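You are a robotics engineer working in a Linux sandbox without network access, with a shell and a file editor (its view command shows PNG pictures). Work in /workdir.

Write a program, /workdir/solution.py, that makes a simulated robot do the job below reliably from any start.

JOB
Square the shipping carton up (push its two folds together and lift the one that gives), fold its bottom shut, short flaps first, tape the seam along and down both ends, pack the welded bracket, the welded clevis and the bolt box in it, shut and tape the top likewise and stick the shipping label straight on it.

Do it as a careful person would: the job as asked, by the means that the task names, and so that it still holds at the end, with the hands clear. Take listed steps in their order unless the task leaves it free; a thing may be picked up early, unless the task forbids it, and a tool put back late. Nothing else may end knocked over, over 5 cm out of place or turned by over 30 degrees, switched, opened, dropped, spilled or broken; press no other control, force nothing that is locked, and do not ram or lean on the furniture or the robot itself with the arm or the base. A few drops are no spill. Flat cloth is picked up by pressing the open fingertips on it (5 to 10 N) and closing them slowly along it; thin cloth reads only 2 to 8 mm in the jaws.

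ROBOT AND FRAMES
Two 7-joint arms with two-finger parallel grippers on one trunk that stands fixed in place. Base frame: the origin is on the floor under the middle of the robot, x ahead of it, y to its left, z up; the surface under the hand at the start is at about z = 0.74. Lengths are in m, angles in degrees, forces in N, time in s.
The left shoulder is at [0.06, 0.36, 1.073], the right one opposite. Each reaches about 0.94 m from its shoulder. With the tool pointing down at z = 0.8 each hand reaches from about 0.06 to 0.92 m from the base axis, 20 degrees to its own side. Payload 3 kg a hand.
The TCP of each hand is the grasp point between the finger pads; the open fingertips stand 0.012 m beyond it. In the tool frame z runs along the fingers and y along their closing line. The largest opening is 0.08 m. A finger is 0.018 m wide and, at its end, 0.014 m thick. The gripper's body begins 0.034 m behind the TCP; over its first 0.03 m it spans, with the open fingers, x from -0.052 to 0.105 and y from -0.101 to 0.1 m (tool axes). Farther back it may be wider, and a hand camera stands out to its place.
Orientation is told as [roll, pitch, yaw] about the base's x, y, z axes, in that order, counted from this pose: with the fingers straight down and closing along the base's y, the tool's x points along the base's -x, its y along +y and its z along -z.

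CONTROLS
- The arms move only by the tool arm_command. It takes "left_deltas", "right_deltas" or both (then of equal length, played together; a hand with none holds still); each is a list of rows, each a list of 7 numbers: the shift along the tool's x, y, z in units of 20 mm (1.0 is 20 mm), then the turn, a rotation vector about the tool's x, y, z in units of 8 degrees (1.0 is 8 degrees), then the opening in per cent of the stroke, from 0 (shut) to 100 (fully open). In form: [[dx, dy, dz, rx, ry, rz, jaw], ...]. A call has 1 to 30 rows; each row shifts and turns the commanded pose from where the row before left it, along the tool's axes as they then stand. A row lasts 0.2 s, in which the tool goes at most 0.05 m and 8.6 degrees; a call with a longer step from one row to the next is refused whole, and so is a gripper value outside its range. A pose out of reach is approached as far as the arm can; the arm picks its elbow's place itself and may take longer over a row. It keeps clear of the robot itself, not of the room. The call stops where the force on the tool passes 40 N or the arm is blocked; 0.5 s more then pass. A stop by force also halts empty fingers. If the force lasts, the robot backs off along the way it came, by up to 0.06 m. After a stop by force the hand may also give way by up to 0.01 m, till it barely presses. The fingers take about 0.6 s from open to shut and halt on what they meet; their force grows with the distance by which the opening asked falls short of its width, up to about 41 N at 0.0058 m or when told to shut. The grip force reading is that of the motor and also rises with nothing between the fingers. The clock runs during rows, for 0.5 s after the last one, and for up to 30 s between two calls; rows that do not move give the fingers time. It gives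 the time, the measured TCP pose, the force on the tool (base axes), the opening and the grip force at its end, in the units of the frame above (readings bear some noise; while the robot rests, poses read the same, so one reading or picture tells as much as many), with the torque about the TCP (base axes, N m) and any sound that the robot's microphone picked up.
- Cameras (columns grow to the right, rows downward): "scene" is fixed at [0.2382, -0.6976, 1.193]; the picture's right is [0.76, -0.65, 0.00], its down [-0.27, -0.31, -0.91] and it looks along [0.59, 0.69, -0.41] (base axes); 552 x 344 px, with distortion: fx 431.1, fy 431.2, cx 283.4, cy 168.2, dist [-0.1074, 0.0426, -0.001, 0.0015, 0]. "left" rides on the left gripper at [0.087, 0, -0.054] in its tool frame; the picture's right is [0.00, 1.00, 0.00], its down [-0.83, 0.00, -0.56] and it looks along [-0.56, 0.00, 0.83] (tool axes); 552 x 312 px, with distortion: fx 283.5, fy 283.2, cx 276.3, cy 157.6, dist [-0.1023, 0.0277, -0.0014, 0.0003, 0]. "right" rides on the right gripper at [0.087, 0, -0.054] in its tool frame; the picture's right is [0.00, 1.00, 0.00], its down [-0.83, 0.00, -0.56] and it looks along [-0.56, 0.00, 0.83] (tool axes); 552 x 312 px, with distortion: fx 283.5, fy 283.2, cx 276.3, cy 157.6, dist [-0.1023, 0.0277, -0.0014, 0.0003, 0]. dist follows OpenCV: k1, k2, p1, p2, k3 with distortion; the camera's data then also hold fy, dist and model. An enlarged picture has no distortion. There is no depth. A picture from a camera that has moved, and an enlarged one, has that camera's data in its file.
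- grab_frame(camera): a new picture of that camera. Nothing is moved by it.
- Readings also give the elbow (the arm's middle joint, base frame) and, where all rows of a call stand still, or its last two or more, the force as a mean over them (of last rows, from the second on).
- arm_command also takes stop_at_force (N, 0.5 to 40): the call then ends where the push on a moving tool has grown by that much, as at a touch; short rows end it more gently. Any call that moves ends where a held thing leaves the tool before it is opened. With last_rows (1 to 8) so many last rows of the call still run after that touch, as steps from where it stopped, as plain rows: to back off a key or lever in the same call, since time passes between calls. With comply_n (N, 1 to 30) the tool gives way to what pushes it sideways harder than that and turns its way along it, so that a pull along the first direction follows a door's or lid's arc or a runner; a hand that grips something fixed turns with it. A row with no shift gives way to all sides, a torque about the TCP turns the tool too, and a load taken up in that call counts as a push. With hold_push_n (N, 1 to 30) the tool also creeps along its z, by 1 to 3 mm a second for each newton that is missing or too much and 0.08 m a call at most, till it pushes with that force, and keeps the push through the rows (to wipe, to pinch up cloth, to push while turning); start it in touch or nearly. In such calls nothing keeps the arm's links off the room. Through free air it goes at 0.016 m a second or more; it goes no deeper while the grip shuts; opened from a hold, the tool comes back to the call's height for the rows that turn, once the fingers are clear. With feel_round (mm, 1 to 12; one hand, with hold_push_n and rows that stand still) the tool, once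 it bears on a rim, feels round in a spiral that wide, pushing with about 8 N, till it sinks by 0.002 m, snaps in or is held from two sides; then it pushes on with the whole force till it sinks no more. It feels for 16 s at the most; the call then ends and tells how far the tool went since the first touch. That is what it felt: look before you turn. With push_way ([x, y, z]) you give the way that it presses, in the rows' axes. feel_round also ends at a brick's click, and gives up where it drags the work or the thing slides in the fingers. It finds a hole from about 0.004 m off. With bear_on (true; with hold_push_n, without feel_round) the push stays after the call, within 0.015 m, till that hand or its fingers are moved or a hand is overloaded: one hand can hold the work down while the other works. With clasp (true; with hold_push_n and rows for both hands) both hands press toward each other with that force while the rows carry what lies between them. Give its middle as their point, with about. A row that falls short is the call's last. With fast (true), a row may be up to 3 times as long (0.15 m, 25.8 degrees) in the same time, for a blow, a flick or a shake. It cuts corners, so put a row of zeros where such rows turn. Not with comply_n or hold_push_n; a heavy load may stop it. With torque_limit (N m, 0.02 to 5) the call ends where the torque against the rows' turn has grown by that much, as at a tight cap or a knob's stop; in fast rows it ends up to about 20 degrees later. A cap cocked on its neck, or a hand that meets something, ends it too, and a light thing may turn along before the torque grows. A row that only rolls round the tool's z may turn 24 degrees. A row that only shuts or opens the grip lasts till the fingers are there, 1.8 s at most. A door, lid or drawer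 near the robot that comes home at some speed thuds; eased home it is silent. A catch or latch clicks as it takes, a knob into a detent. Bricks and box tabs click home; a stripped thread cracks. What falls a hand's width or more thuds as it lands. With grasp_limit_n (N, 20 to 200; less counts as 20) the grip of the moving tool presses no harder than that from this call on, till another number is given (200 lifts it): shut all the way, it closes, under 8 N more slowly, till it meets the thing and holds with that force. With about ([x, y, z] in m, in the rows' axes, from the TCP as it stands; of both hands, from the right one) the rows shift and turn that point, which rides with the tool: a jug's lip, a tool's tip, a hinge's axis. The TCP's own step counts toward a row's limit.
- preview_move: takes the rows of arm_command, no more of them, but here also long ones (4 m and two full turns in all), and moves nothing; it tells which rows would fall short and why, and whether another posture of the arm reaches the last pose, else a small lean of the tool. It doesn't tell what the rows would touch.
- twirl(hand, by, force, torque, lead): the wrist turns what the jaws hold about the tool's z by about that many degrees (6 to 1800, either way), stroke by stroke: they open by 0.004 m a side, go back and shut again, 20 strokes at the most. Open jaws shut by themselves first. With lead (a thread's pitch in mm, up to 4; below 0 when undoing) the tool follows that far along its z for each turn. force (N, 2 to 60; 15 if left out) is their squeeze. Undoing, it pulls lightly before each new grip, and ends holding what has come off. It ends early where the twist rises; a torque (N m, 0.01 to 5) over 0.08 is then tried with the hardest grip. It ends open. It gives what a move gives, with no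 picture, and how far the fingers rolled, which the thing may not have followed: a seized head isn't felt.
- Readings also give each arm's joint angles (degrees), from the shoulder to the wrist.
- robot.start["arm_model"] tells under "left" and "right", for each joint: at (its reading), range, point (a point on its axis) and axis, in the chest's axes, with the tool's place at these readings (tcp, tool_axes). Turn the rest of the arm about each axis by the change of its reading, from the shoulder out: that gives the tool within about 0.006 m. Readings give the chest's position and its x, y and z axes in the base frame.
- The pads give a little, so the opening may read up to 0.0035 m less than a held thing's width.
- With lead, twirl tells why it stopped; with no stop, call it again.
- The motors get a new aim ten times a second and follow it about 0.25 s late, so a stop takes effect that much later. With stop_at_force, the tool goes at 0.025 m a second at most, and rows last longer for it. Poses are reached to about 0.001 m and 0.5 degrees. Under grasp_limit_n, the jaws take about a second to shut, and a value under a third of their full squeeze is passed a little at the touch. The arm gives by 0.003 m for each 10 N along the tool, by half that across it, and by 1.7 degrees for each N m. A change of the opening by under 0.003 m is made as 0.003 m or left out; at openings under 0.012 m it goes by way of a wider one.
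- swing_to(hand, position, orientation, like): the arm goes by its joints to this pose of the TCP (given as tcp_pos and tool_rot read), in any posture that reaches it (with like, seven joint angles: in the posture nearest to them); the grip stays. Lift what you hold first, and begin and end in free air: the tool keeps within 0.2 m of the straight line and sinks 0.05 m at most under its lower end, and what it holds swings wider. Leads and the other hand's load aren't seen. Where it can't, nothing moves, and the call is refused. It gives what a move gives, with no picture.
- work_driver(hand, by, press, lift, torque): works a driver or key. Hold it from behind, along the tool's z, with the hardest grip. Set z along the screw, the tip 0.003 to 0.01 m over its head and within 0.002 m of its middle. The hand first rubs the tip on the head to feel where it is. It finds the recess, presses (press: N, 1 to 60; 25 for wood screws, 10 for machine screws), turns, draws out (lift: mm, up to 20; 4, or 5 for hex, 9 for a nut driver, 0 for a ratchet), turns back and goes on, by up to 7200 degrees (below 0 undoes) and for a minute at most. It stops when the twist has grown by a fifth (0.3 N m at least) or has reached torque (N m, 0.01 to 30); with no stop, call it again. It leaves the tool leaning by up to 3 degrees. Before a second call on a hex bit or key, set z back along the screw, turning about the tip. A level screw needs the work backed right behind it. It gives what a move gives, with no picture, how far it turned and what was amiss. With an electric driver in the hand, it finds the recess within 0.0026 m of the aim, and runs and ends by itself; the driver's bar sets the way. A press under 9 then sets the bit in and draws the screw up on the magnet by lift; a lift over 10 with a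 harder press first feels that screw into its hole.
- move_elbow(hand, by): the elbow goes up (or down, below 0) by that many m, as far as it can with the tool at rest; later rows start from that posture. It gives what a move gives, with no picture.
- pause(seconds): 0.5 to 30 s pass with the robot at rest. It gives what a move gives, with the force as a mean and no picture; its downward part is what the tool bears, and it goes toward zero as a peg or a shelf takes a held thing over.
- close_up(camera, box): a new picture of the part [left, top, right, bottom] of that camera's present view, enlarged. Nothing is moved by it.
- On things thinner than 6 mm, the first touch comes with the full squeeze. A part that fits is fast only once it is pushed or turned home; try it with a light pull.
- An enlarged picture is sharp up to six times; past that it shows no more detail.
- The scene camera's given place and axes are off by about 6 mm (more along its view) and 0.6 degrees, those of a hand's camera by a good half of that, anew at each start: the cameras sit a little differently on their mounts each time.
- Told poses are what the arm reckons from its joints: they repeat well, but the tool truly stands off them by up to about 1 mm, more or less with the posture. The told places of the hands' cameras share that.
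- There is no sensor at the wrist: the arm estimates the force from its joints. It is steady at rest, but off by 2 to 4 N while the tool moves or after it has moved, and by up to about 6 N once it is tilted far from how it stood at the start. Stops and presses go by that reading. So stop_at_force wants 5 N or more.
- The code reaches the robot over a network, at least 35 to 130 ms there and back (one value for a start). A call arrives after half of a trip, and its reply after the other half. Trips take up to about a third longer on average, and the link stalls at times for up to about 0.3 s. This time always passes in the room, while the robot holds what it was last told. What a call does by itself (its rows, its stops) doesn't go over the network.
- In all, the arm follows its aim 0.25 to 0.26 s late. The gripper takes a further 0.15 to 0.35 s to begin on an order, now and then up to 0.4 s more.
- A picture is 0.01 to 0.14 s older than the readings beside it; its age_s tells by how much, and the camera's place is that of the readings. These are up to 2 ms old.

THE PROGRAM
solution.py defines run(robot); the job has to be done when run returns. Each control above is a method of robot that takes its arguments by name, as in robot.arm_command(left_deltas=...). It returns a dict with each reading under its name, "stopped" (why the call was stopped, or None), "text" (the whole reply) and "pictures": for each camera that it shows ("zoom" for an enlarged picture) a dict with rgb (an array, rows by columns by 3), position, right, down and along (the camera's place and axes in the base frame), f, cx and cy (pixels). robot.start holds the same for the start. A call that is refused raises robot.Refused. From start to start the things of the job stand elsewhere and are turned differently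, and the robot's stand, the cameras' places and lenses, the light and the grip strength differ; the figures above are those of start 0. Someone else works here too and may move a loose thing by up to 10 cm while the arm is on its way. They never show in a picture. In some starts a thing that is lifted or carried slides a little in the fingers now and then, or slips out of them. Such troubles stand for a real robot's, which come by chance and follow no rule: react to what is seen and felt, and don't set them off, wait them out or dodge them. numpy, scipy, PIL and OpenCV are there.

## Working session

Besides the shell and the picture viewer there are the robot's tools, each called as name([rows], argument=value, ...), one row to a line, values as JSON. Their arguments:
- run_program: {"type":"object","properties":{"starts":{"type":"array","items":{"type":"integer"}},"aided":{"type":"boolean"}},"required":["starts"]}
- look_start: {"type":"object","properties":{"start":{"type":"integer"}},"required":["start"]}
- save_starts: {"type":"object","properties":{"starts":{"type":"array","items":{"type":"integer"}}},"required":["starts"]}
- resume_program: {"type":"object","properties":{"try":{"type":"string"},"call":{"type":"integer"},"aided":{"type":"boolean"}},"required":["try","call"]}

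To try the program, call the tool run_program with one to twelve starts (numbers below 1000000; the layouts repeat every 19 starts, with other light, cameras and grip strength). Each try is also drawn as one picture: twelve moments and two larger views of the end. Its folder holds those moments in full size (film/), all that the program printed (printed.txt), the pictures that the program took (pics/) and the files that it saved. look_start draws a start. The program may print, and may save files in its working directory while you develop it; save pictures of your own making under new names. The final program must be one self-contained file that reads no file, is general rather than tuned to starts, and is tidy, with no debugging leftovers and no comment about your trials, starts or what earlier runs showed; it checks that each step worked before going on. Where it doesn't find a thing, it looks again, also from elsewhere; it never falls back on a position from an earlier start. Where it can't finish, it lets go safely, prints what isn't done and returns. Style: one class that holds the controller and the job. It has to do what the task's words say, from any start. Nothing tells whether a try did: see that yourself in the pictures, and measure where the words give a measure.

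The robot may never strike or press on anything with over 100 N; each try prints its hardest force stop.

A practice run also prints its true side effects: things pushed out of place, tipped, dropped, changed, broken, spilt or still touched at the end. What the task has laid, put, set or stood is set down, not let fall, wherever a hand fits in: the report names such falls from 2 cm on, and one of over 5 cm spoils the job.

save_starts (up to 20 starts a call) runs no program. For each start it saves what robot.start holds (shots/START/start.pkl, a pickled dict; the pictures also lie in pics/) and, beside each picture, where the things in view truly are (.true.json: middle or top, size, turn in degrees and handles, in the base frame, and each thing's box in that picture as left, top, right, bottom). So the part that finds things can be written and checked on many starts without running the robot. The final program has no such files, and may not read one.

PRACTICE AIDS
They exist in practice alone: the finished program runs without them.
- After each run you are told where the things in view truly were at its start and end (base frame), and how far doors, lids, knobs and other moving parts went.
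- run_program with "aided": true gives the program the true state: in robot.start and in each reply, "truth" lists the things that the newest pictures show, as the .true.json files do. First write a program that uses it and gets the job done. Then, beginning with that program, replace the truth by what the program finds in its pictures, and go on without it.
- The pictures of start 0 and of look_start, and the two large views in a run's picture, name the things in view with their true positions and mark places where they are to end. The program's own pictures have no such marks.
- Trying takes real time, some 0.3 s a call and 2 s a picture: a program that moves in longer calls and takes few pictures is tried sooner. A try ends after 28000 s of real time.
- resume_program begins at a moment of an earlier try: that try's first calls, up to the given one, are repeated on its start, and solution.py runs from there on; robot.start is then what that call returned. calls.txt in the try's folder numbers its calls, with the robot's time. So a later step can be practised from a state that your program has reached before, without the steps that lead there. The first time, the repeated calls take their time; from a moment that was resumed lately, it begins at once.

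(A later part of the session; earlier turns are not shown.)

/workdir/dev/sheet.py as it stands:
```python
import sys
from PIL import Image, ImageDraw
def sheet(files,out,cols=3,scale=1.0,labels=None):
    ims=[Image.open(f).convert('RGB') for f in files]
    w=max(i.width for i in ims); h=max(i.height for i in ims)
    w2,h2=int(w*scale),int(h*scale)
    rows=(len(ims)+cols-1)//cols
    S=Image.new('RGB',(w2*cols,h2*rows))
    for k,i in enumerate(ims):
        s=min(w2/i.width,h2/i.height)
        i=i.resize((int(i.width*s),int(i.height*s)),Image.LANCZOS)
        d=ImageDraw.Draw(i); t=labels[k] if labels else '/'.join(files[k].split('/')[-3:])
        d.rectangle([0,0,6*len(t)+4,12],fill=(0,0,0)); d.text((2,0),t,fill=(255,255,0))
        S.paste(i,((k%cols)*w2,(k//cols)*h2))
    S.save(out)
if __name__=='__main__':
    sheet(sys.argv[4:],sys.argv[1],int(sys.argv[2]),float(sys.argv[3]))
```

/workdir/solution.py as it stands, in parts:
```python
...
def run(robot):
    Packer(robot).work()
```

View /workdir/out/s1.png

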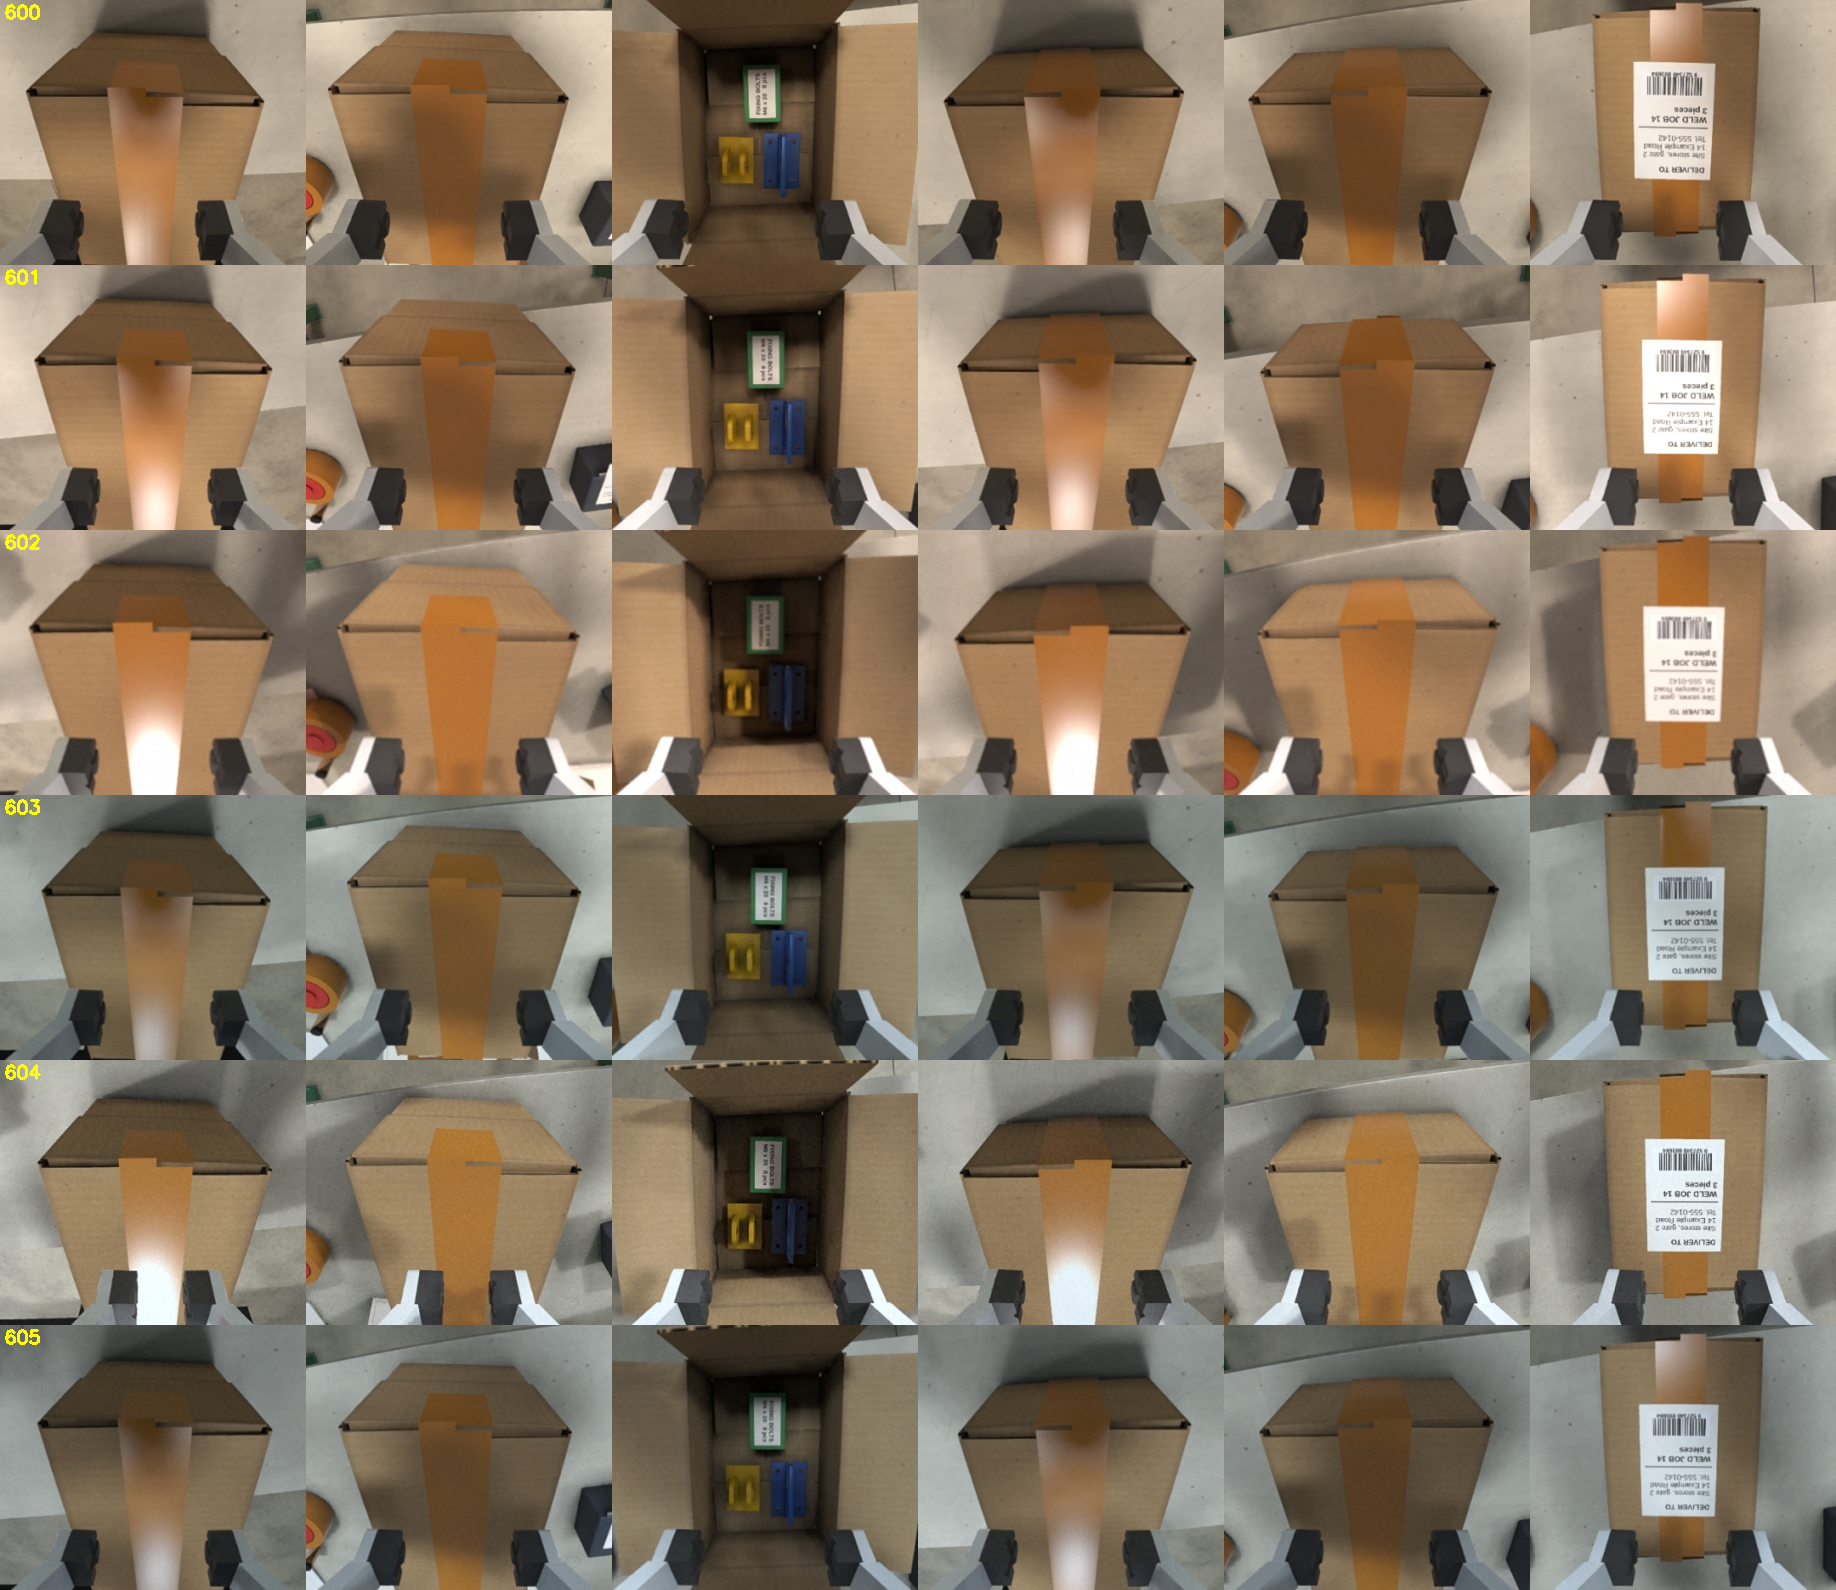

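View /workdir/out/s2.png

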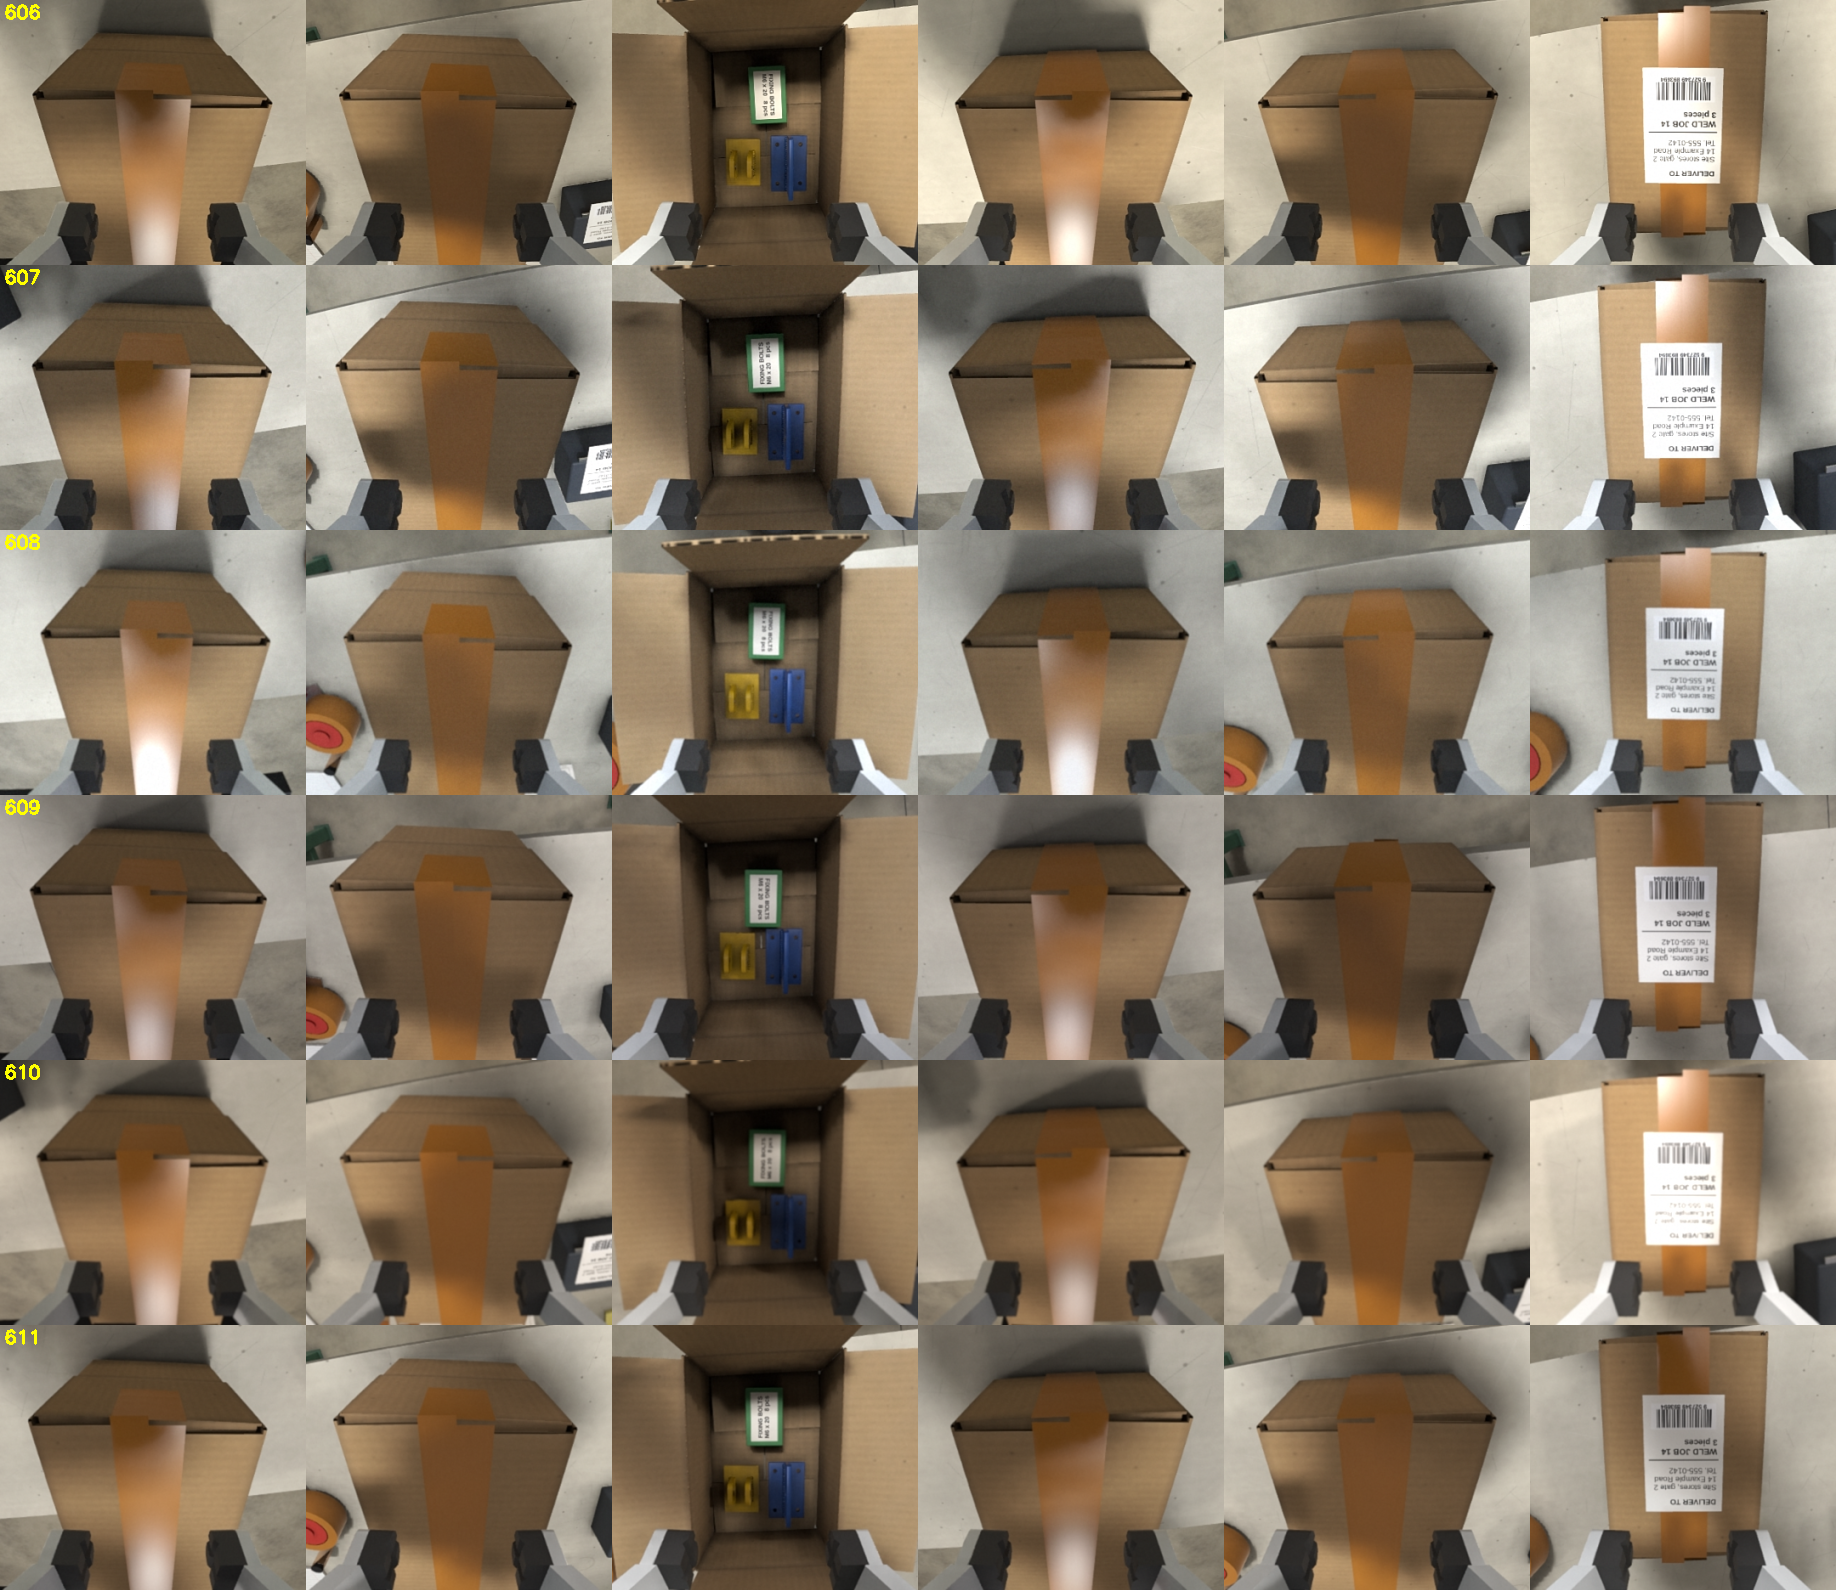

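```bash
cd /workdir; for p in 604:167 607:169 609:244; do s=${p%:*}; n=${p#*:}; echo $s; awk -v n=$n '$1>n-12 && $1<=n+1{printf "%s@%s:%s ", $1,$2,substr($4,1,1)}' runs/129_start$s/calls.txt; echo; done; python3 - <<'EOF'
import glob,subprocess
fs=[]
for s,lo,hi in ((604,165,215),(607,175,260),(609,255,310)):
    P=sorted((int(f.split('/')[-1].split('_')[0]),f) for f in glob.glob(f'runs/129_start{s}/pics/*_right.png'))
    sel=[f for n,f in P if lo<n<hi]; print(s,[f.split('/')[-1][:3] for f in sel]); fs+=(sel+sel[-1:]*7)[:7]
subprocess.run(['python3','dev/sheet.py','out/a.png','7','0.42',*fs])
EOF
cmp solution.py /tmp/final_129.py && echo same
```

```text
604
156@286.9:a 157@287.7:a 158@291.5:a 159@297.8:a 160@301.1:a 161@304.3:a 162@307.3:a 163@310.1:a 164@311.6:a 165@314.2:a 166@320.1:a 167@321.5:p 168@322.2:a 
607
158@303.3:g 159@305.3:a 160@305.3:g 161@308.8:a 162@308.8:g 163@313.4:a 164@316.4:a 165@317.8:a 166@317.8:g 167@318.9:a 168@323.5:a 169@324.8:p 170@326.4:a 
609
233@445.1:a 234@448.1:a 235@448.1:g 236@451.7:a 237@457.1:a 238@457.1:g 239@458.6:a 240@461.6:a 241@462.7:a 242@463.9:a 243@466.2:a 244@467.5:p 245@468.7:a 
604 ['166', '172', '177']
607 ['176', '192', '194', '196', '201', '217', '221', '224', '226', '228', '238', '247', '249', '258']
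609 ['259', '279', '297', '301', '303', '305']
same
```

View /workdir/out/a.png

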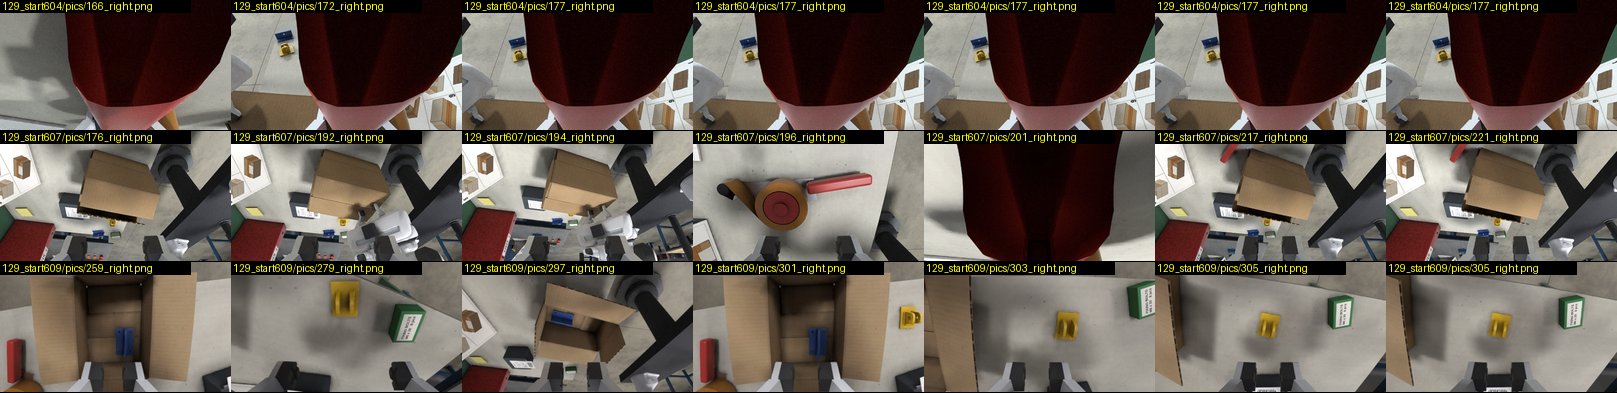

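```bash
cd /workdir; awk '$1>164 && $1<200{printf "%s@%s:%s ", $1,$2,substr($4,1,1)}' runs/129_start604/calls.txt; python3 - <<'EOF'
import glob,subprocess
P=sorted((int(f.split('/')[-1].split('_')[0]),f) for f in glob.glob('runs/129_start604/pics/*_right.png'))
sel=[f for n,f in P if 177<n][:7]
subprocess.run(['python3','dev/sheet.py','out/a.png','7','0.42',*sel])
EOF
```

```text
165@314.2:a 166@320.1:a 167@321.5:p 168@322.2:a 169@323.4:a 170@324.4:a 171@325.7:a 172@326.7:a 173@328.5:a 174@333.2:a 175@334.5:s 176@336.9:a 177@341.4:s 178@345.3:a 179@345.4:g 180@345.5:g 181@347.8:a 182@347.9:g 183@348.0:g 184@351.8:a 185@355.0:a 186@355.1:g 187@360.9:a 188@361.0:g 189@365.7:a 190@365.8:g 191@368.1:a 192@368.2:g 193@373.0:a 194@376.0:a 195@377.4:a 196@377.4:g 197@378.6:a 198@381.0:a 199@381.9:a 
```

View /workdir/out/a.png

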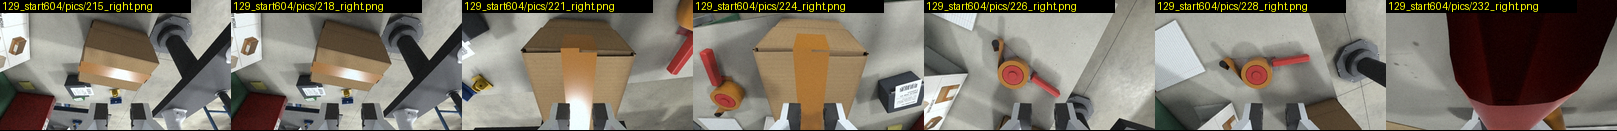

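run_program(starts=[612,613,614,615,616,617,618])

```text
start 612: the program ran to its end; ended at 951 s after 461 calls; force stops 0; side effects: dp clevis was dropped, not set down; welded clevis was let fall 11 cm into its place; picture: runs/130_start612/film.png
truly, at the start (base frame, m): shipping carton middle [0.697, -0.172, 0.742], turned -73.0 degrees; welded bracket middle [0.654, 0.191, 0.759], turned -88.0 degrees; shipping carton inside top [0.654, -0.185, 0.818], turned -73.0 degrees; welded clevis middle [0.767, 0.252, 0.759], turned -128.0 degrees; bolt box middle [0.582, 0.013, 0.756], turned -92.0 degrees; shipping label middle [0.743, 0.062, 0.815], turned -118.0 degrees; shipping carton left bottom flap middle [0.605, -0.163, 0.748], turned to 0.0 degrees (shut 90.0, open 0.0); shipping carton front bottom flap middle [0.612, -0.198, 0.742], turned to 0.0 degrees (shut 90.0, open 0.0); shipping carton left wall middle [0.686, -0.138, 0.748], turned to 2.0 degrees (shut 90.0, open 0.0); shipping carton back bottom flap middle [0.656, -0.341, 0.751], turned to 0.0 degrees (shut 90.0, open 0.0); label feeder middle [0.766, 0.05, 0.777], turned -118.0 degrees; shipping carton right bottom flap middle [0.67, -0.374, 0.744], turned to -0.0 degrees (shut 90.0, open 0.0); shipping carton back wall middle [0.741, -0.315, 0.751], turned to 178.0 degrees (shut 90.0, open 0.0); shipping carton left top flap middle [0.768, -0.113, 0.748], turned to 0.0 degrees (shut 90.0, open 0.0); shipping carton right wall middle [0.752, -0.349, 0.744], turned to 2.0 degrees (shut 90.0, open 0.0); shipping carton front top flap middle [0.782, -0.146, 0.742], turned to 0.0 degrees (shut 90.0, open 0.0)
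truly, at the end (base frame, m): shipping carton middle [0.665, -0.337, 0.792], turned 172.0 degrees; shipping label middle [0.673, -0.261, 0.845], turned -99.0 degrees; shipping carton front top flap middle [0.671, -0.299, 0.843], turned to 90.2 degrees (shut 90.0, open 0.0); shipping carton right top flap middle [0.601, -0.248, 0.839], turned to 89.9 degrees (shut 90.0, open 0.0); shipping carton right wall middle [0.563, -0.244, 0.792], turned to 87.4 degrees (shut 90.0, open 0.0); shipping carton back top flap middle [0.676, -0.222, 0.843], turned to 90.2 degrees (shut 90.0, open 0.0); red tape gun middle [0.743, -0.564, 0.769], turned 29.0 degrees; shipping carton left top flap middle [0.746, -0.273, 0.839], turned to 89.9 degrees (shut 90.0, open 0.0); shipping carton front bottom flap middle [0.671, -0.299, 0.742], turned to 90.0 degrees (shut 90.0, open 0.0)
truly, parts that move: shipping carton left bottom flap turns from 90 (shut) to 0 (open) degrees: 0 at the start, 0 to 118.5 on the way, 89.7 at the end; shipping carton front bottom flap turns from 90 (shut) to 0 (open) degrees: 0 at the start, -1.2 to 90.3 on the way, 90 at the end; shipping carton left wall turns from 90 (shut) to 0 (open) degrees: 2 at the start, 2 to 135 on the way, 87.4 at the end; shipping carton back bottom flap turns from 90 (shut) to 0 (open) degrees: 0 at the start, -1.2 to 90.3 on the way, 90 at the end; shipping carton right bottom flap turns from 90 (shut) to 0 (open) degrees: -0 at the start, -0 to 115.8 on the way, 89.7 at the end; shipping carton back wall turns from 90 (shut) to 0 (open) degrees: 178 at the start, 45 to 178 on the way, 92.6 at the end; shipping carton left top flap turns from 90 (shut) to 0 (open) degrees: 0 at the start, 0 to 117.5 on the way, 89.9 at the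 end; shipping carton right wall turns from 90 (shut) to 0 (open) degrees: 2 at the start, 2 to 135 on the way, 87.4 at the end

start 613: the program ran to its end; ended at 952 s after 473 calls; force stops 0; side effects: bolt box was let fall 2 cm into its place; picture: runs/130_start613/film.png
truly, at the start (base frame, m): shipping carton middle [0.713, -0.323, 0.742], turned -73.0 degrees; welded bracket middle [0.687, -0.113, 0.759], turned -3.0 degrees; shipping carton inside top [0.67, -0.336, 0.818], turned -73.0 degrees; welded clevis middle [0.78, 0.083, 0.759], turned 149.0 degrees; bolt box middle [0.718, -0.015, 0.756], turned 123.0 degrees; shipping label middle [0.852, -0.087, 0.815], turned -106.0 degrees; shipping carton front bottom flap middle [0.628, -0.349, 0.742], turned to 0.0 degrees (shut 90.0, open 0.0); shipping carton left bottom flap middle [0.621, -0.314, 0.748], turned to 0.0 degrees (shut 90.0, open 0.0); shipping carton back bottom flap middle [0.672, -0.492, 0.751], turned to 0.0 degrees (shut 90.0, open 0.0); shipping carton right bottom flap middle [0.686, -0.525, 0.744], turned to -0.0 degrees (shut 90.0, open 0.0); shipping carton left wall middle [0.702, -0.289, 0.748], turned to 2.0 degrees (shut 90.0, open 0.0); shipping carton back wall middle [0.757, -0.466, 0.751], turned to 178.0 degrees (shut 90.0, open 0.0); shipping carton right wall middle [0.767, -0.5, 0.744], turned to 2.0 degrees (shut 90.0, open 0.0); shipping carton left top flap middle [0.784, -0.264, 0.748], turned to 0.0 degrees (shut 90.0, open 0.0); shipping carton front top flap middle [0.798, -0.297, 0.742], turned to 0.0 degrees (shut 90.0, open 0.0); shipping carton back top flap middle [0.841, -0.44, 0.751], turned to 0.0 degrees (shut 90.0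, open 0.0)
truly, at the end (base frame, m): shipping carton middle [0.662, -0.35, 0.792], turned 172.0 degrees; shipping label middle [0.666, -0.274, 0.845], turned -99.0 degrees; shipping carton front top flap middle [0.667, -0.312, 0.843], turned to 90.2 degrees (shut 90.0, open 0.0); shipping carton right top flap middle [0.597, -0.261, 0.839], turned to 89.9 degrees (shut 90.0, open 0.0); shipping carton right wall middle [0.559, -0.258, 0.792], turned to 87.4 degrees (shut 90.0, open 0.0); shipping carton back top flap middle [0.671, -0.234, 0.843], turned to 90.2 degrees (shut 90.0, open 0.0); shipping carton left top flap middle [0.742, -0.285, 0.839], turned to 89.9 degrees (shut 90.0, open 0.0); shipping carton front bottom flap middle [0.667, -0.312, 0.742], turned to 90.0 degrees (shut 90.0, open 0.0); red tape gun middle [0.756, -0.696, 0.769], turned 31.0 degrees; shipping carton left wall middle [0.78, -0.288, 0.792], turned to 87.4 degrees (shut 90.0, open 0.0); shipping carton back wall middle [0.677, -0.197, 0.792], turned to 92.6 degrees (shut 90.0, open 0.0)
truly, parts that move: shipping carton front bottom flap turns from 90 (shut) to 0 (open) degrees: 0 at the start, -1.5 to 90.3 on the way, 90 at the end; shipping carton left bottom flap turns from 90 (shut) to 0 (open) degrees: 0 at the start, 0 to 112.4 on the way, 89.7 at the end; shipping carton back bottom flap turns from 90 (shut) to 0 (open) degrees: 0 at the start, -1.5 to 90.3 on the way, 90 at the end; shipping carton right bottom flap turns from 90 (shut) to 0 (open) degrees: -0 at the start, -0 to 118.8 on the way, 89.7 at the end; shipping carton left wall turns from 90 (shut) to 0 (open) degrees: 2 at the start, 2 to 135 on the way, 87.4 at the end; shipping carton back wall turns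 from 90 (shut) to 0 (open) degrees: 178 at the start, 45 to 178 on the way, 92.6 at the end; shipping carton right wall turns from 90 (shut) to 0 (open) degrees: 2 at the start, 2 to 135 on the way, 87.4 at the end; shipping carton left top flap turns from 90 (shut) to 0 (open) degrees: 0 at the start, 0 to 118 on the way, 89.9 at the end

start 614: the program ran to its end; ended at 855 s after 402 calls; force stops 0; side effects: welded bracket was let fall 2 cm into its place; picture: runs/130_start614/film.png
truly, at the start (base frame, m): shipping carton middle [0.675, -0.211, 0.742], turned -101.0 degrees; welded bracket middle [0.672, 0.165, 0.759], turned -119.0 degrees; shipping carton inside top [0.631, -0.203, 0.818], turned -101.0 degrees; welded clevis middle [0.675, -0.002, 0.759], turned 35.0 degrees; bolt box middle [0.816, 0.178, 0.756], turned 114.0 degrees; shipping label middle [0.83, -0.02, 0.815], turned -109.0 degrees; shipping carton back bottom flap middle [0.558, -0.341, 0.751], turned to 0.0 degrees (shut 90.0, open 0.0); shipping carton front bottom flap middle [0.587, -0.194, 0.742], turned to 0.0 degrees (shut 90.0, open 0.0); shipping carton left bottom flap middle [0.598, -0.16, 0.748], turned to 0.0 degrees (shut 90.0, open 0.0); shipping carton back wall middle [0.646, -0.358, 0.751], turned to 178.0 degrees (shut 90.0, open 0.0); label feeder middle [0.854, -0.028, 0.777], turned -109.0 degrees; shipping carton left wall middle [0.681, -0.177, 0.748], turned to 2.0 degrees (shut 90.0, open 0.0); shipping carton back top flap middle [0.733, -0.376, 0.751], turned to 0.0 degrees (shut 90.0, open 0.0); shipping carton front top flap middle [0.762, -0.229, 0.742], turned to 0.0 degrees (shut 90.0, open 0.0); shipping carton left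 top flap middle [0.765, -0.193, 0.748], turned to 0.0 degrees (shut 90.0, open 0.0)
truly, at the end (base frame, m): shipping carton middle [0.668, -0.348, 0.792], turned 172.0 degrees; shipping label middle [0.674, -0.274, 0.845], turned -98.0 degrees; shipping carton front top flap middle [0.674, -0.31, 0.843], turned to 90.2 degrees (shut 90.0, open 0.0); shipping carton right top flap middle [0.603, -0.259, 0.839], turned to 89.9 degrees (shut 90.0, open 0.0); shipping carton right wall middle [0.565, -0.255, 0.792], turned to 87.4 degrees (shut 90.0, open 0.0); shipping carton back top flap middle [0.678, -0.233, 0.843], turned to 90.2 degrees (shut 90.0, open 0.0); shipping carton left top flap middle [0.749, -0.283, 0.839], turned to 89.9 degrees (shut 90.0, open 0.0); red tape gun middle [0.742, -0.567, 0.769], turned 28.0 degrees
truly, parts that move: shipping carton back bottom flap turns from 90 (shut) to 0 (open) degrees: 0 at the start, -1.4 to 90.3 on the way, 90 at the end; shipping carton front bottom flap turns from 90 (shut) to 0 (open) degrees: 0 at the start, -2 to 90.3 on the way, 90 at the end; shipping carton left bottom flap turns from 90 (shut) to 0 (open) degrees: 0 at the start, 0 to 117.2 on the way, 89.7 at the end; shipping carton back wall turns from 90 (shut) to 0 (open) degrees: 178 at the start, 45 to 178 on the way, 92.6 at the end; shipping carton left wall turns from 90 (shut) to 0 (open) degrees: 2 at the start, 2 to 135 on the way, 87.4 at the end; shipping carton back top flap turns from 90 (shut) to 0 (open) degrees: 0 at the start, -142.2 to 90.3 on the way, 90.2 at the end; shipping carton front top flap turns from 90 (shut) to 0 (open) degrees: 0 at the start, -142.9 to 90.3 on the way, 90.2 at the end; shipping carton left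 top flap turns from 90 (shut) to 0 (open) degrees: 0 at the start, 0 to 117.7 on the way, 89.9 at the end

start 615: the program ran to its end; ended at 1062 s after 529 calls; force stops 1, the hardest at 40 N; side effects: none; picture: runs/130_start615/film.png
truly, at the start (base frame, m): shipping carton middle [0.695, -0.197, 0.742], turned -79.0 degrees; welded bracket middle [0.691, 0.17, 0.759], turned 160.0 degrees; shipping carton inside top [0.652, -0.205, 0.818], turned -79.0 degrees; welded clevis middle [0.806, 0.172, 0.759], turned -112.0 degrees; bolt box middle [0.676, 0.048, 0.756], turned 170.0 degrees; shipping label middle [0.764, 0.011, 0.815], turned -89.0 degrees; shipping carton back bottom flap middle [0.636, -0.361, 0.751], turned to 0.0 degrees (shut 90.0, open 0.0); label feeder middle [0.79, 0.011, 0.777], turned -89.0 degrees; shipping carton front bottom flap middle [0.608, -0.214, 0.742], turned to 0.0 degrees (shut 90.0, open 0.0); shipping carton left bottom flap middle [0.605, -0.179, 0.748], turned to 0.0 degrees (shut 90.0, open 0.0); shipping carton back wall middle [0.724, -0.344, 0.751], turned to 178.0 degrees (shut 90.0, open 0.0); shipping carton left wall middle [0.689, -0.162, 0.748], turned to 2.0 degrees (shut 90.0, open 0.0); shipping carton back top flap middle [0.811, -0.327, 0.751], turned to 0.0 degrees (shut 90.0, open 0.0); shipping carton left top flap middle [0.772, -0.146, 0.748], turned to 0.0 degrees (shut 90.0, open 0.0); red tape gun middle [0.756, -0.524, 0.769], turned 15.0 degrees; shipping carton front top flap middle [0.783, -0.18, 0.742], turned to 0.0 degrees (shut 90.0, open 0.0)
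truly, at the end (base frame, m): shipping carton middle [0.662, -0.327, 0.792], turned 171.0 degrees; shipping label middle [0.674, -0.251, 0.845], turned -99.0 degrees; shipping carton front top flap middle [0.669, -0.289, 0.843], turned to 90.2 degrees (shut 90.0, open 0.0); shipping carton right top flap middle [0.599, -0.237, 0.839], turned to 89.9 degrees (shut 90.0, open 0.0); shipping carton right wall middle [0.561, -0.233, 0.792], turned to 87.4 degrees (shut 90.0, open 0.0); shipping carton back top flap middle [0.675, -0.212, 0.843], turned to 90.2 degrees (shut 90.0, open 0.0); shipping carton left top flap middle [0.744, -0.264, 0.839], turned to 89.9 degrees (shut 90.0, open 0.0); red tape gun middle [0.783, -0.529, 0.769], turned 19.0 degrees
truly, parts that move: shipping carton back bottom flap turns from 90 (shut) to 0 (open) degrees: 0 at the start, -1.5 to 90.3 on the way, 90 at the end; shipping carton front bottom flap turns from 90 (shut) to 0 (open) degrees: 0 at the start, -1.3 to 90.3 on the way, 90 at the end; shipping carton left bottom flap turns from 90 (shut) to 0 (open) degrees: 0 at the start, 0 to 117.7 on the way, 89.7 at the end; shipping carton back wall turns from 90 (shut) to 0 (open) degrees: 178 at the start, 45 to 178 on the way, 92.6 at the end; shipping carton left wall turns from 90 (shut) to 0 (open) degrees: 2 at the start, 2 to 135 on the way, 87.4 at the end; shipping carton back top flap turns from 90 (shut) to 0 (open) degrees: 0 at the start, -141.8 to 90.3 on the way, 90.2 at the end; shipping carton left top flap turns from 90 (shut) to 0 (open) degrees: 0 at the start, 0 to 118.7 on the way, 89.9 at the end; shipping carton front top flap turns from 90 (shut) to 0 (open) degrees: 0 at the start, -143.3 to 90.3 on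 the way, 90.2 at the end

start 616: the program ran to its end; ended at 993 s after 488 calls; force stops 0; side effects: none; picture: runs/130_start616/film.png
truly, at the start (base frame, m): shipping carton middle [0.722, -0.088, 0.742], turned -84.0 degrees; welded bracket middle [0.773, 0.327, 0.759], turned 53.0 degrees; shipping carton inside top [0.678, -0.092, 0.818], turned -84.0 degrees; welded clevis middle [0.59, 0.06, 0.759], turned 172.0 degrees; bolt box middle [0.65, 0.181, 0.756], turned -57.0 degrees; shipping label middle [0.803, 0.145, 0.815], turned -124.0 degrees; shipping carton front bottom flap middle [0.634, -0.097, 0.742], turned to 0.0 degrees (shut 90.0, open 0.0); shipping carton left bottom flap middle [0.634, -0.062, 0.748], turned to 0.0 degrees (shut 90.0, open 0.0); shipping carton back bottom flap middle [0.65, -0.246, 0.751], turned to 0.0 degrees (shut 90.0, open 0.0); shipping carton right bottom flap middle [0.658, -0.281, 0.744], turned to -0.0 degrees (shut 90.0, open 0.0); shipping carton left wall middle [0.719, -0.053, 0.748], turned to 2.0 degrees (shut 90.0, open 0.0); shipping carton back wall middle [0.738, -0.237, 0.751], turned to 178.0 degrees (shut 90.0, open 0.0); shipping carton right wall middle [0.742, -0.272, 0.744], turned to 2.0 degrees (shut 90.0, open 0.0); shipping carton left top flap middle [0.803, -0.044, 0.748], turned to 0.0 degrees (shut 90.0, open 0.0); shipping carton front top flap middle [0.811, -0.078, 0.742], turned to 0.0 degrees (shut 90.0, open 0.0); shipping carton back top flap middle [0.827, -0.227, 0.751], turned to 0.0 degrees (shut 90.0, open 0.0)
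truly, at the end (base frame, m): shipping carton middle [0.668, -0.268, 0.792], turned 173.0 degrees; shipping label middle [0.676, -0.191, 0.845], turned -97.0 degrees; shipping carton front top flap middle [0.673, -0.23, 0.843], turned to 90.2 degrees (shut 90.0, open 0.0); red tape gun middle [0.746, -0.492, 0.769], turned 1.0 degrees; shipping carton right top flap middle [0.601, -0.182, 0.839], turned to 90.0 degrees (shut 90.0, open 0.0); shipping carton right wall middle [0.563, -0.179, 0.792], turned to 87.5 degrees (shut 90.0, open 0.0)
truly, parts that move: shipping carton front bottom flap turns from 90 (shut) to 0 (open) degrees: 0 at the start, -1.6 to 90.3 on the way, 90 at the end; shipping carton left bottom flap turns from 90 (shut) to 0 (open) degrees: 0 at the start, 0 to 111.8 on the way, 89.7 at the end; shipping carton back bottom flap turns from 90 (shut) to 0 (open) degrees: 0 at the start, -2.1 to 90.3 on the way, 90 at the end; shipping carton right bottom flap turns from 90 (shut) to 0 (open) degrees: -0 at the start, -0 to 118.3 on the way, 89.7 at the end; shipping carton left wall turns from 90 (shut) to 0 (open) degrees: 2 at the start, 2 to 135 on the way, 87.5 at the end; shipping carton back wall turns from 90 (shut) to 0 (open) degrees: 178 at the start, 45 to 178 on the way, 92.5 at the end; shipping carton right wall turns from 90 (shut) to 0 (open) degrees: 2 at the start, 2 to 135 on the way, 87.5 at the end; shipping carton left top flap turns from 90 (shut) to 0 (open) degrees: 0 at the start, 0 to 116.6 on the way, 90 at the end

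start 617: the program ran to its end; ended at 846 s after 410 calls; force stops 0; side effects: none; picture: runs/130_start617/film.png
truly, at the start (base frame, m): shipping carton middle [0.73, -0.225, 0.742], turned -90.0 degrees; welded bracket middle [0.693, -0.057, 0.759], turned -128.0 degrees; shipping carton inside top [0.685, -0.225, 0.818], turned -90.0 degrees; welded clevis middle [0.646, 0.134, 0.759], turned -104.0 degrees; bolt box middle [0.768, 0.122, 0.756], turned 112.0 degrees; shipping label middle [0.82, -0.01, 0.815], turned -90.0 degrees; shipping carton back bottom flap middle [0.641, -0.375, 0.751], turned to 0.0 degrees (shut 90.0, open 0.0); shipping carton right bottom flap middle [0.645, -0.41, 0.744], turned to -0.0 degrees (shut 90.0, open 0.0); shipping carton front bottom flap middle [0.641, -0.225, 0.742], turned to 0.0 degrees (shut 90.0, open 0.0); shipping carton left bottom flap middle [0.645, -0.19, 0.748], turned to 0.0 degrees (shut 90.0, open 0.0); shipping carton back wall middle [0.73, -0.375, 0.751], turned to 178.0 degrees (shut 90.0, open 0.0); label feeder middle [0.846, -0.01, 0.777], turned -90.0 degrees; shipping carton left wall middle [0.73, -0.19, 0.748], turned to 2.0 degrees (shut 90.0, open 0.0); shipping carton back top flap middle [0.819, -0.375, 0.751], turned to 0.0 degrees (shut 90.0, open 0.0)
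truly, at the end (base frame, m): shipping carton middle [0.667, -0.347, 0.792], turned 172.0 degrees; shipping label middle [0.679, -0.273, 0.845], turned -98.0 degrees; shipping carton front top flap middle [0.673, -0.309, 0.843], turned to 90.2 degrees (shut 90.0, open 0.0); shipping carton right top flap middle [0.602, -0.259, 0.839], turned to 89.9 degrees (shut 90.0, open 0.0); shipping carton right wall middle [0.564, -0.255, 0.792], turned to 87.4 degrees (shut 90.0, open 0.0); shipping carton back top flap middle [0.677, -0.232, 0.843], turned to 90.3 degrees (shut 90.0, open 0.0); shipping carton left top flap middle [0.748, -0.283, 0.839], turned to 89.9 degrees (shut 90.0, open 0.0); red tape gun middle [0.748, -0.605, 0.769], turned 9.0 degrees
truly, parts that move: shipping carton back bottom flap turns from 90 (shut) to 0 (open) degrees: 0 at the start, -1.1 to 90.3 on the way, 90 at the end; shipping carton right bottom flap turns from 90 (shut) to 0 (open) degrees: -0 at the start, -0 to 119.5 on the way, 89.7 at the end; shipping carton front bottom flap turns from 90 (shut) to 0 (open) degrees: 0 at the start, -1.4 to 90.2 on the way, 90 at the end; shipping carton left bottom flap turns from 90 (shut) to 0 (open) degrees: 0 at the start, 0 to 114.5 on the way, 89.7 at the end; shipping carton back wall turns from 90 (shut) to 0 (open) degrees: 178 at the start, 45 to 178 on the way, 92.6 at the end; shipping carton left wall turns from 90 (shut) to 0 (open) degrees: 2 at the start, 2 to 135 on the way, 87.4 at the end; shipping carton back top flap turns from 90 (shut) to 0 (open) degrees: 0 at the start, -141.7 to 90.3 on the way, 90.3 at the end; shipping carton front top flap turns from 90 (shut) to 0 (open) degrees: 0 at the start, -143.3 to 90.3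 on the way, 90.2 at the end

start 618: the program ran to its end; ended at 880 s after 422 calls; force stops 0; side effects: none; picture: runs/130_start618/film.png
truly, at the start (base frame, m): shipping carton middle [0.767, -0.165, 0.742], turned -101.0 degrees; welded bracket middle [0.672, 0.054, 0.759], turned 148.0 degrees; shipping carton inside top [0.723, -0.156, 0.818], turned -101.0 degrees; welded clevis middle [0.577, 0.12, 0.759], turned -111.0 degrees; bolt box middle [0.811, 0.175, 0.756], turned 39.0 degrees; shipping label middle [0.82, 0.04, 0.815], turned -90.0 degrees; shipping carton back bottom flap middle [0.651, -0.295, 0.751], turned to 0.0 degrees (shut 90.0, open 0.0); shipping carton right bottom flap middle [0.648, -0.33, 0.744], turned to -0.0 degrees (shut 90.0, open 0.0); shipping carton back wall middle [0.738, -0.312, 0.751], turned to 178.0 degrees (shut 90.0, open 0.0); shipping carton front bottom flap middle [0.68, -0.148, 0.742], turned to 0.0 degrees (shut 90.0, open 0.0); shipping carton right wall middle [0.731, -0.346, 0.744], turned to 2.0 degrees (shut 90.0, open 0.0); shipping carton left bottom flap middle [0.69, -0.114, 0.748], turned to 0.0 degrees (shut 90.0, open 0.0); shipping carton left wall middle [0.774, -0.13, 0.748], turned to 2.0 degrees (shut 90.0, open 0.0); shipping carton back top flap middle [0.825, -0.329, 0.751], turned to 0.0 degrees (shut 90.0, open 0.0); shipping carton right top flap middle [0.815, -0.363, 0.744], turned to -0.0 degrees (shut 90.0, open 0.0); label feeder middle [0.846, 0.04, 0.777], turned -90.0 degrees
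truly, at the end (base frame, m): shipping carton middle [0.665, -0.333, 0.792], turned 172.0 degrees; shipping label middle [0.671, -0.257, 0.845], turned -98.0 degrees; shipping carton front top flap middle [0.671, -0.295, 0.843], turned to 90.2 degrees (shut 90.0, open 0.0); shipping carton right top flap middle [0.6, -0.245, 0.839], turned to 89.9 degrees (shut 90.0, open 0.0); shipping carton right wall middle [0.562, -0.241, 0.792], turned to 87.4 degrees (shut 90.0, open 0.0); shipping carton back top flap middle [0.675, -0.218, 0.843], turned to 90.2 degrees (shut 90.0, open 0.0); red tape gun middle [0.748, -0.554, 0.769], turned 9.0 degrees
truly, parts that move: shipping carton back bottom flap turns from 90 (shut) to 0 (open) degrees: 0 at the start, -1.5 to 90.3 on the way, 90 at the end; shipping carton right bottom flap turns from 90 (shut) to 0 (open) degrees: -0 at the start, -0 to 117.9 on the way, 89.7 at the end; shipping carton back wall turns from 90 (shut) to 0 (open) degrees: 178 at the start, 45 to 178 on the way, 92.6 at the end; shipping carton front bottom flap turns from 90 (shut) to 0 (open) degrees: 0 at the start, -1.5 to 90.3 on the way, 90 at the end; shipping carton right wall turns from 90 (shut) to 0 (open) degrees: 2 at the start, 2 to 135 on the way, 87.4 at the end; shipping carton left bottom flap turns from 90 (shut) to 0 (open) degrees: 0 at the start, 0 to 114.8 on the way, 89.7 at the end; shipping carton left wall turns from 90 (shut) to 0 (open) degrees: 2 at the start, 2 to 135 on the way, 87.4 at the end; shipping carton back top flap turns from 90 (shut) to 0 (open) degrees: 0 at the start, -142.2 to 90.3 on the way, 90.2 at the end
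```

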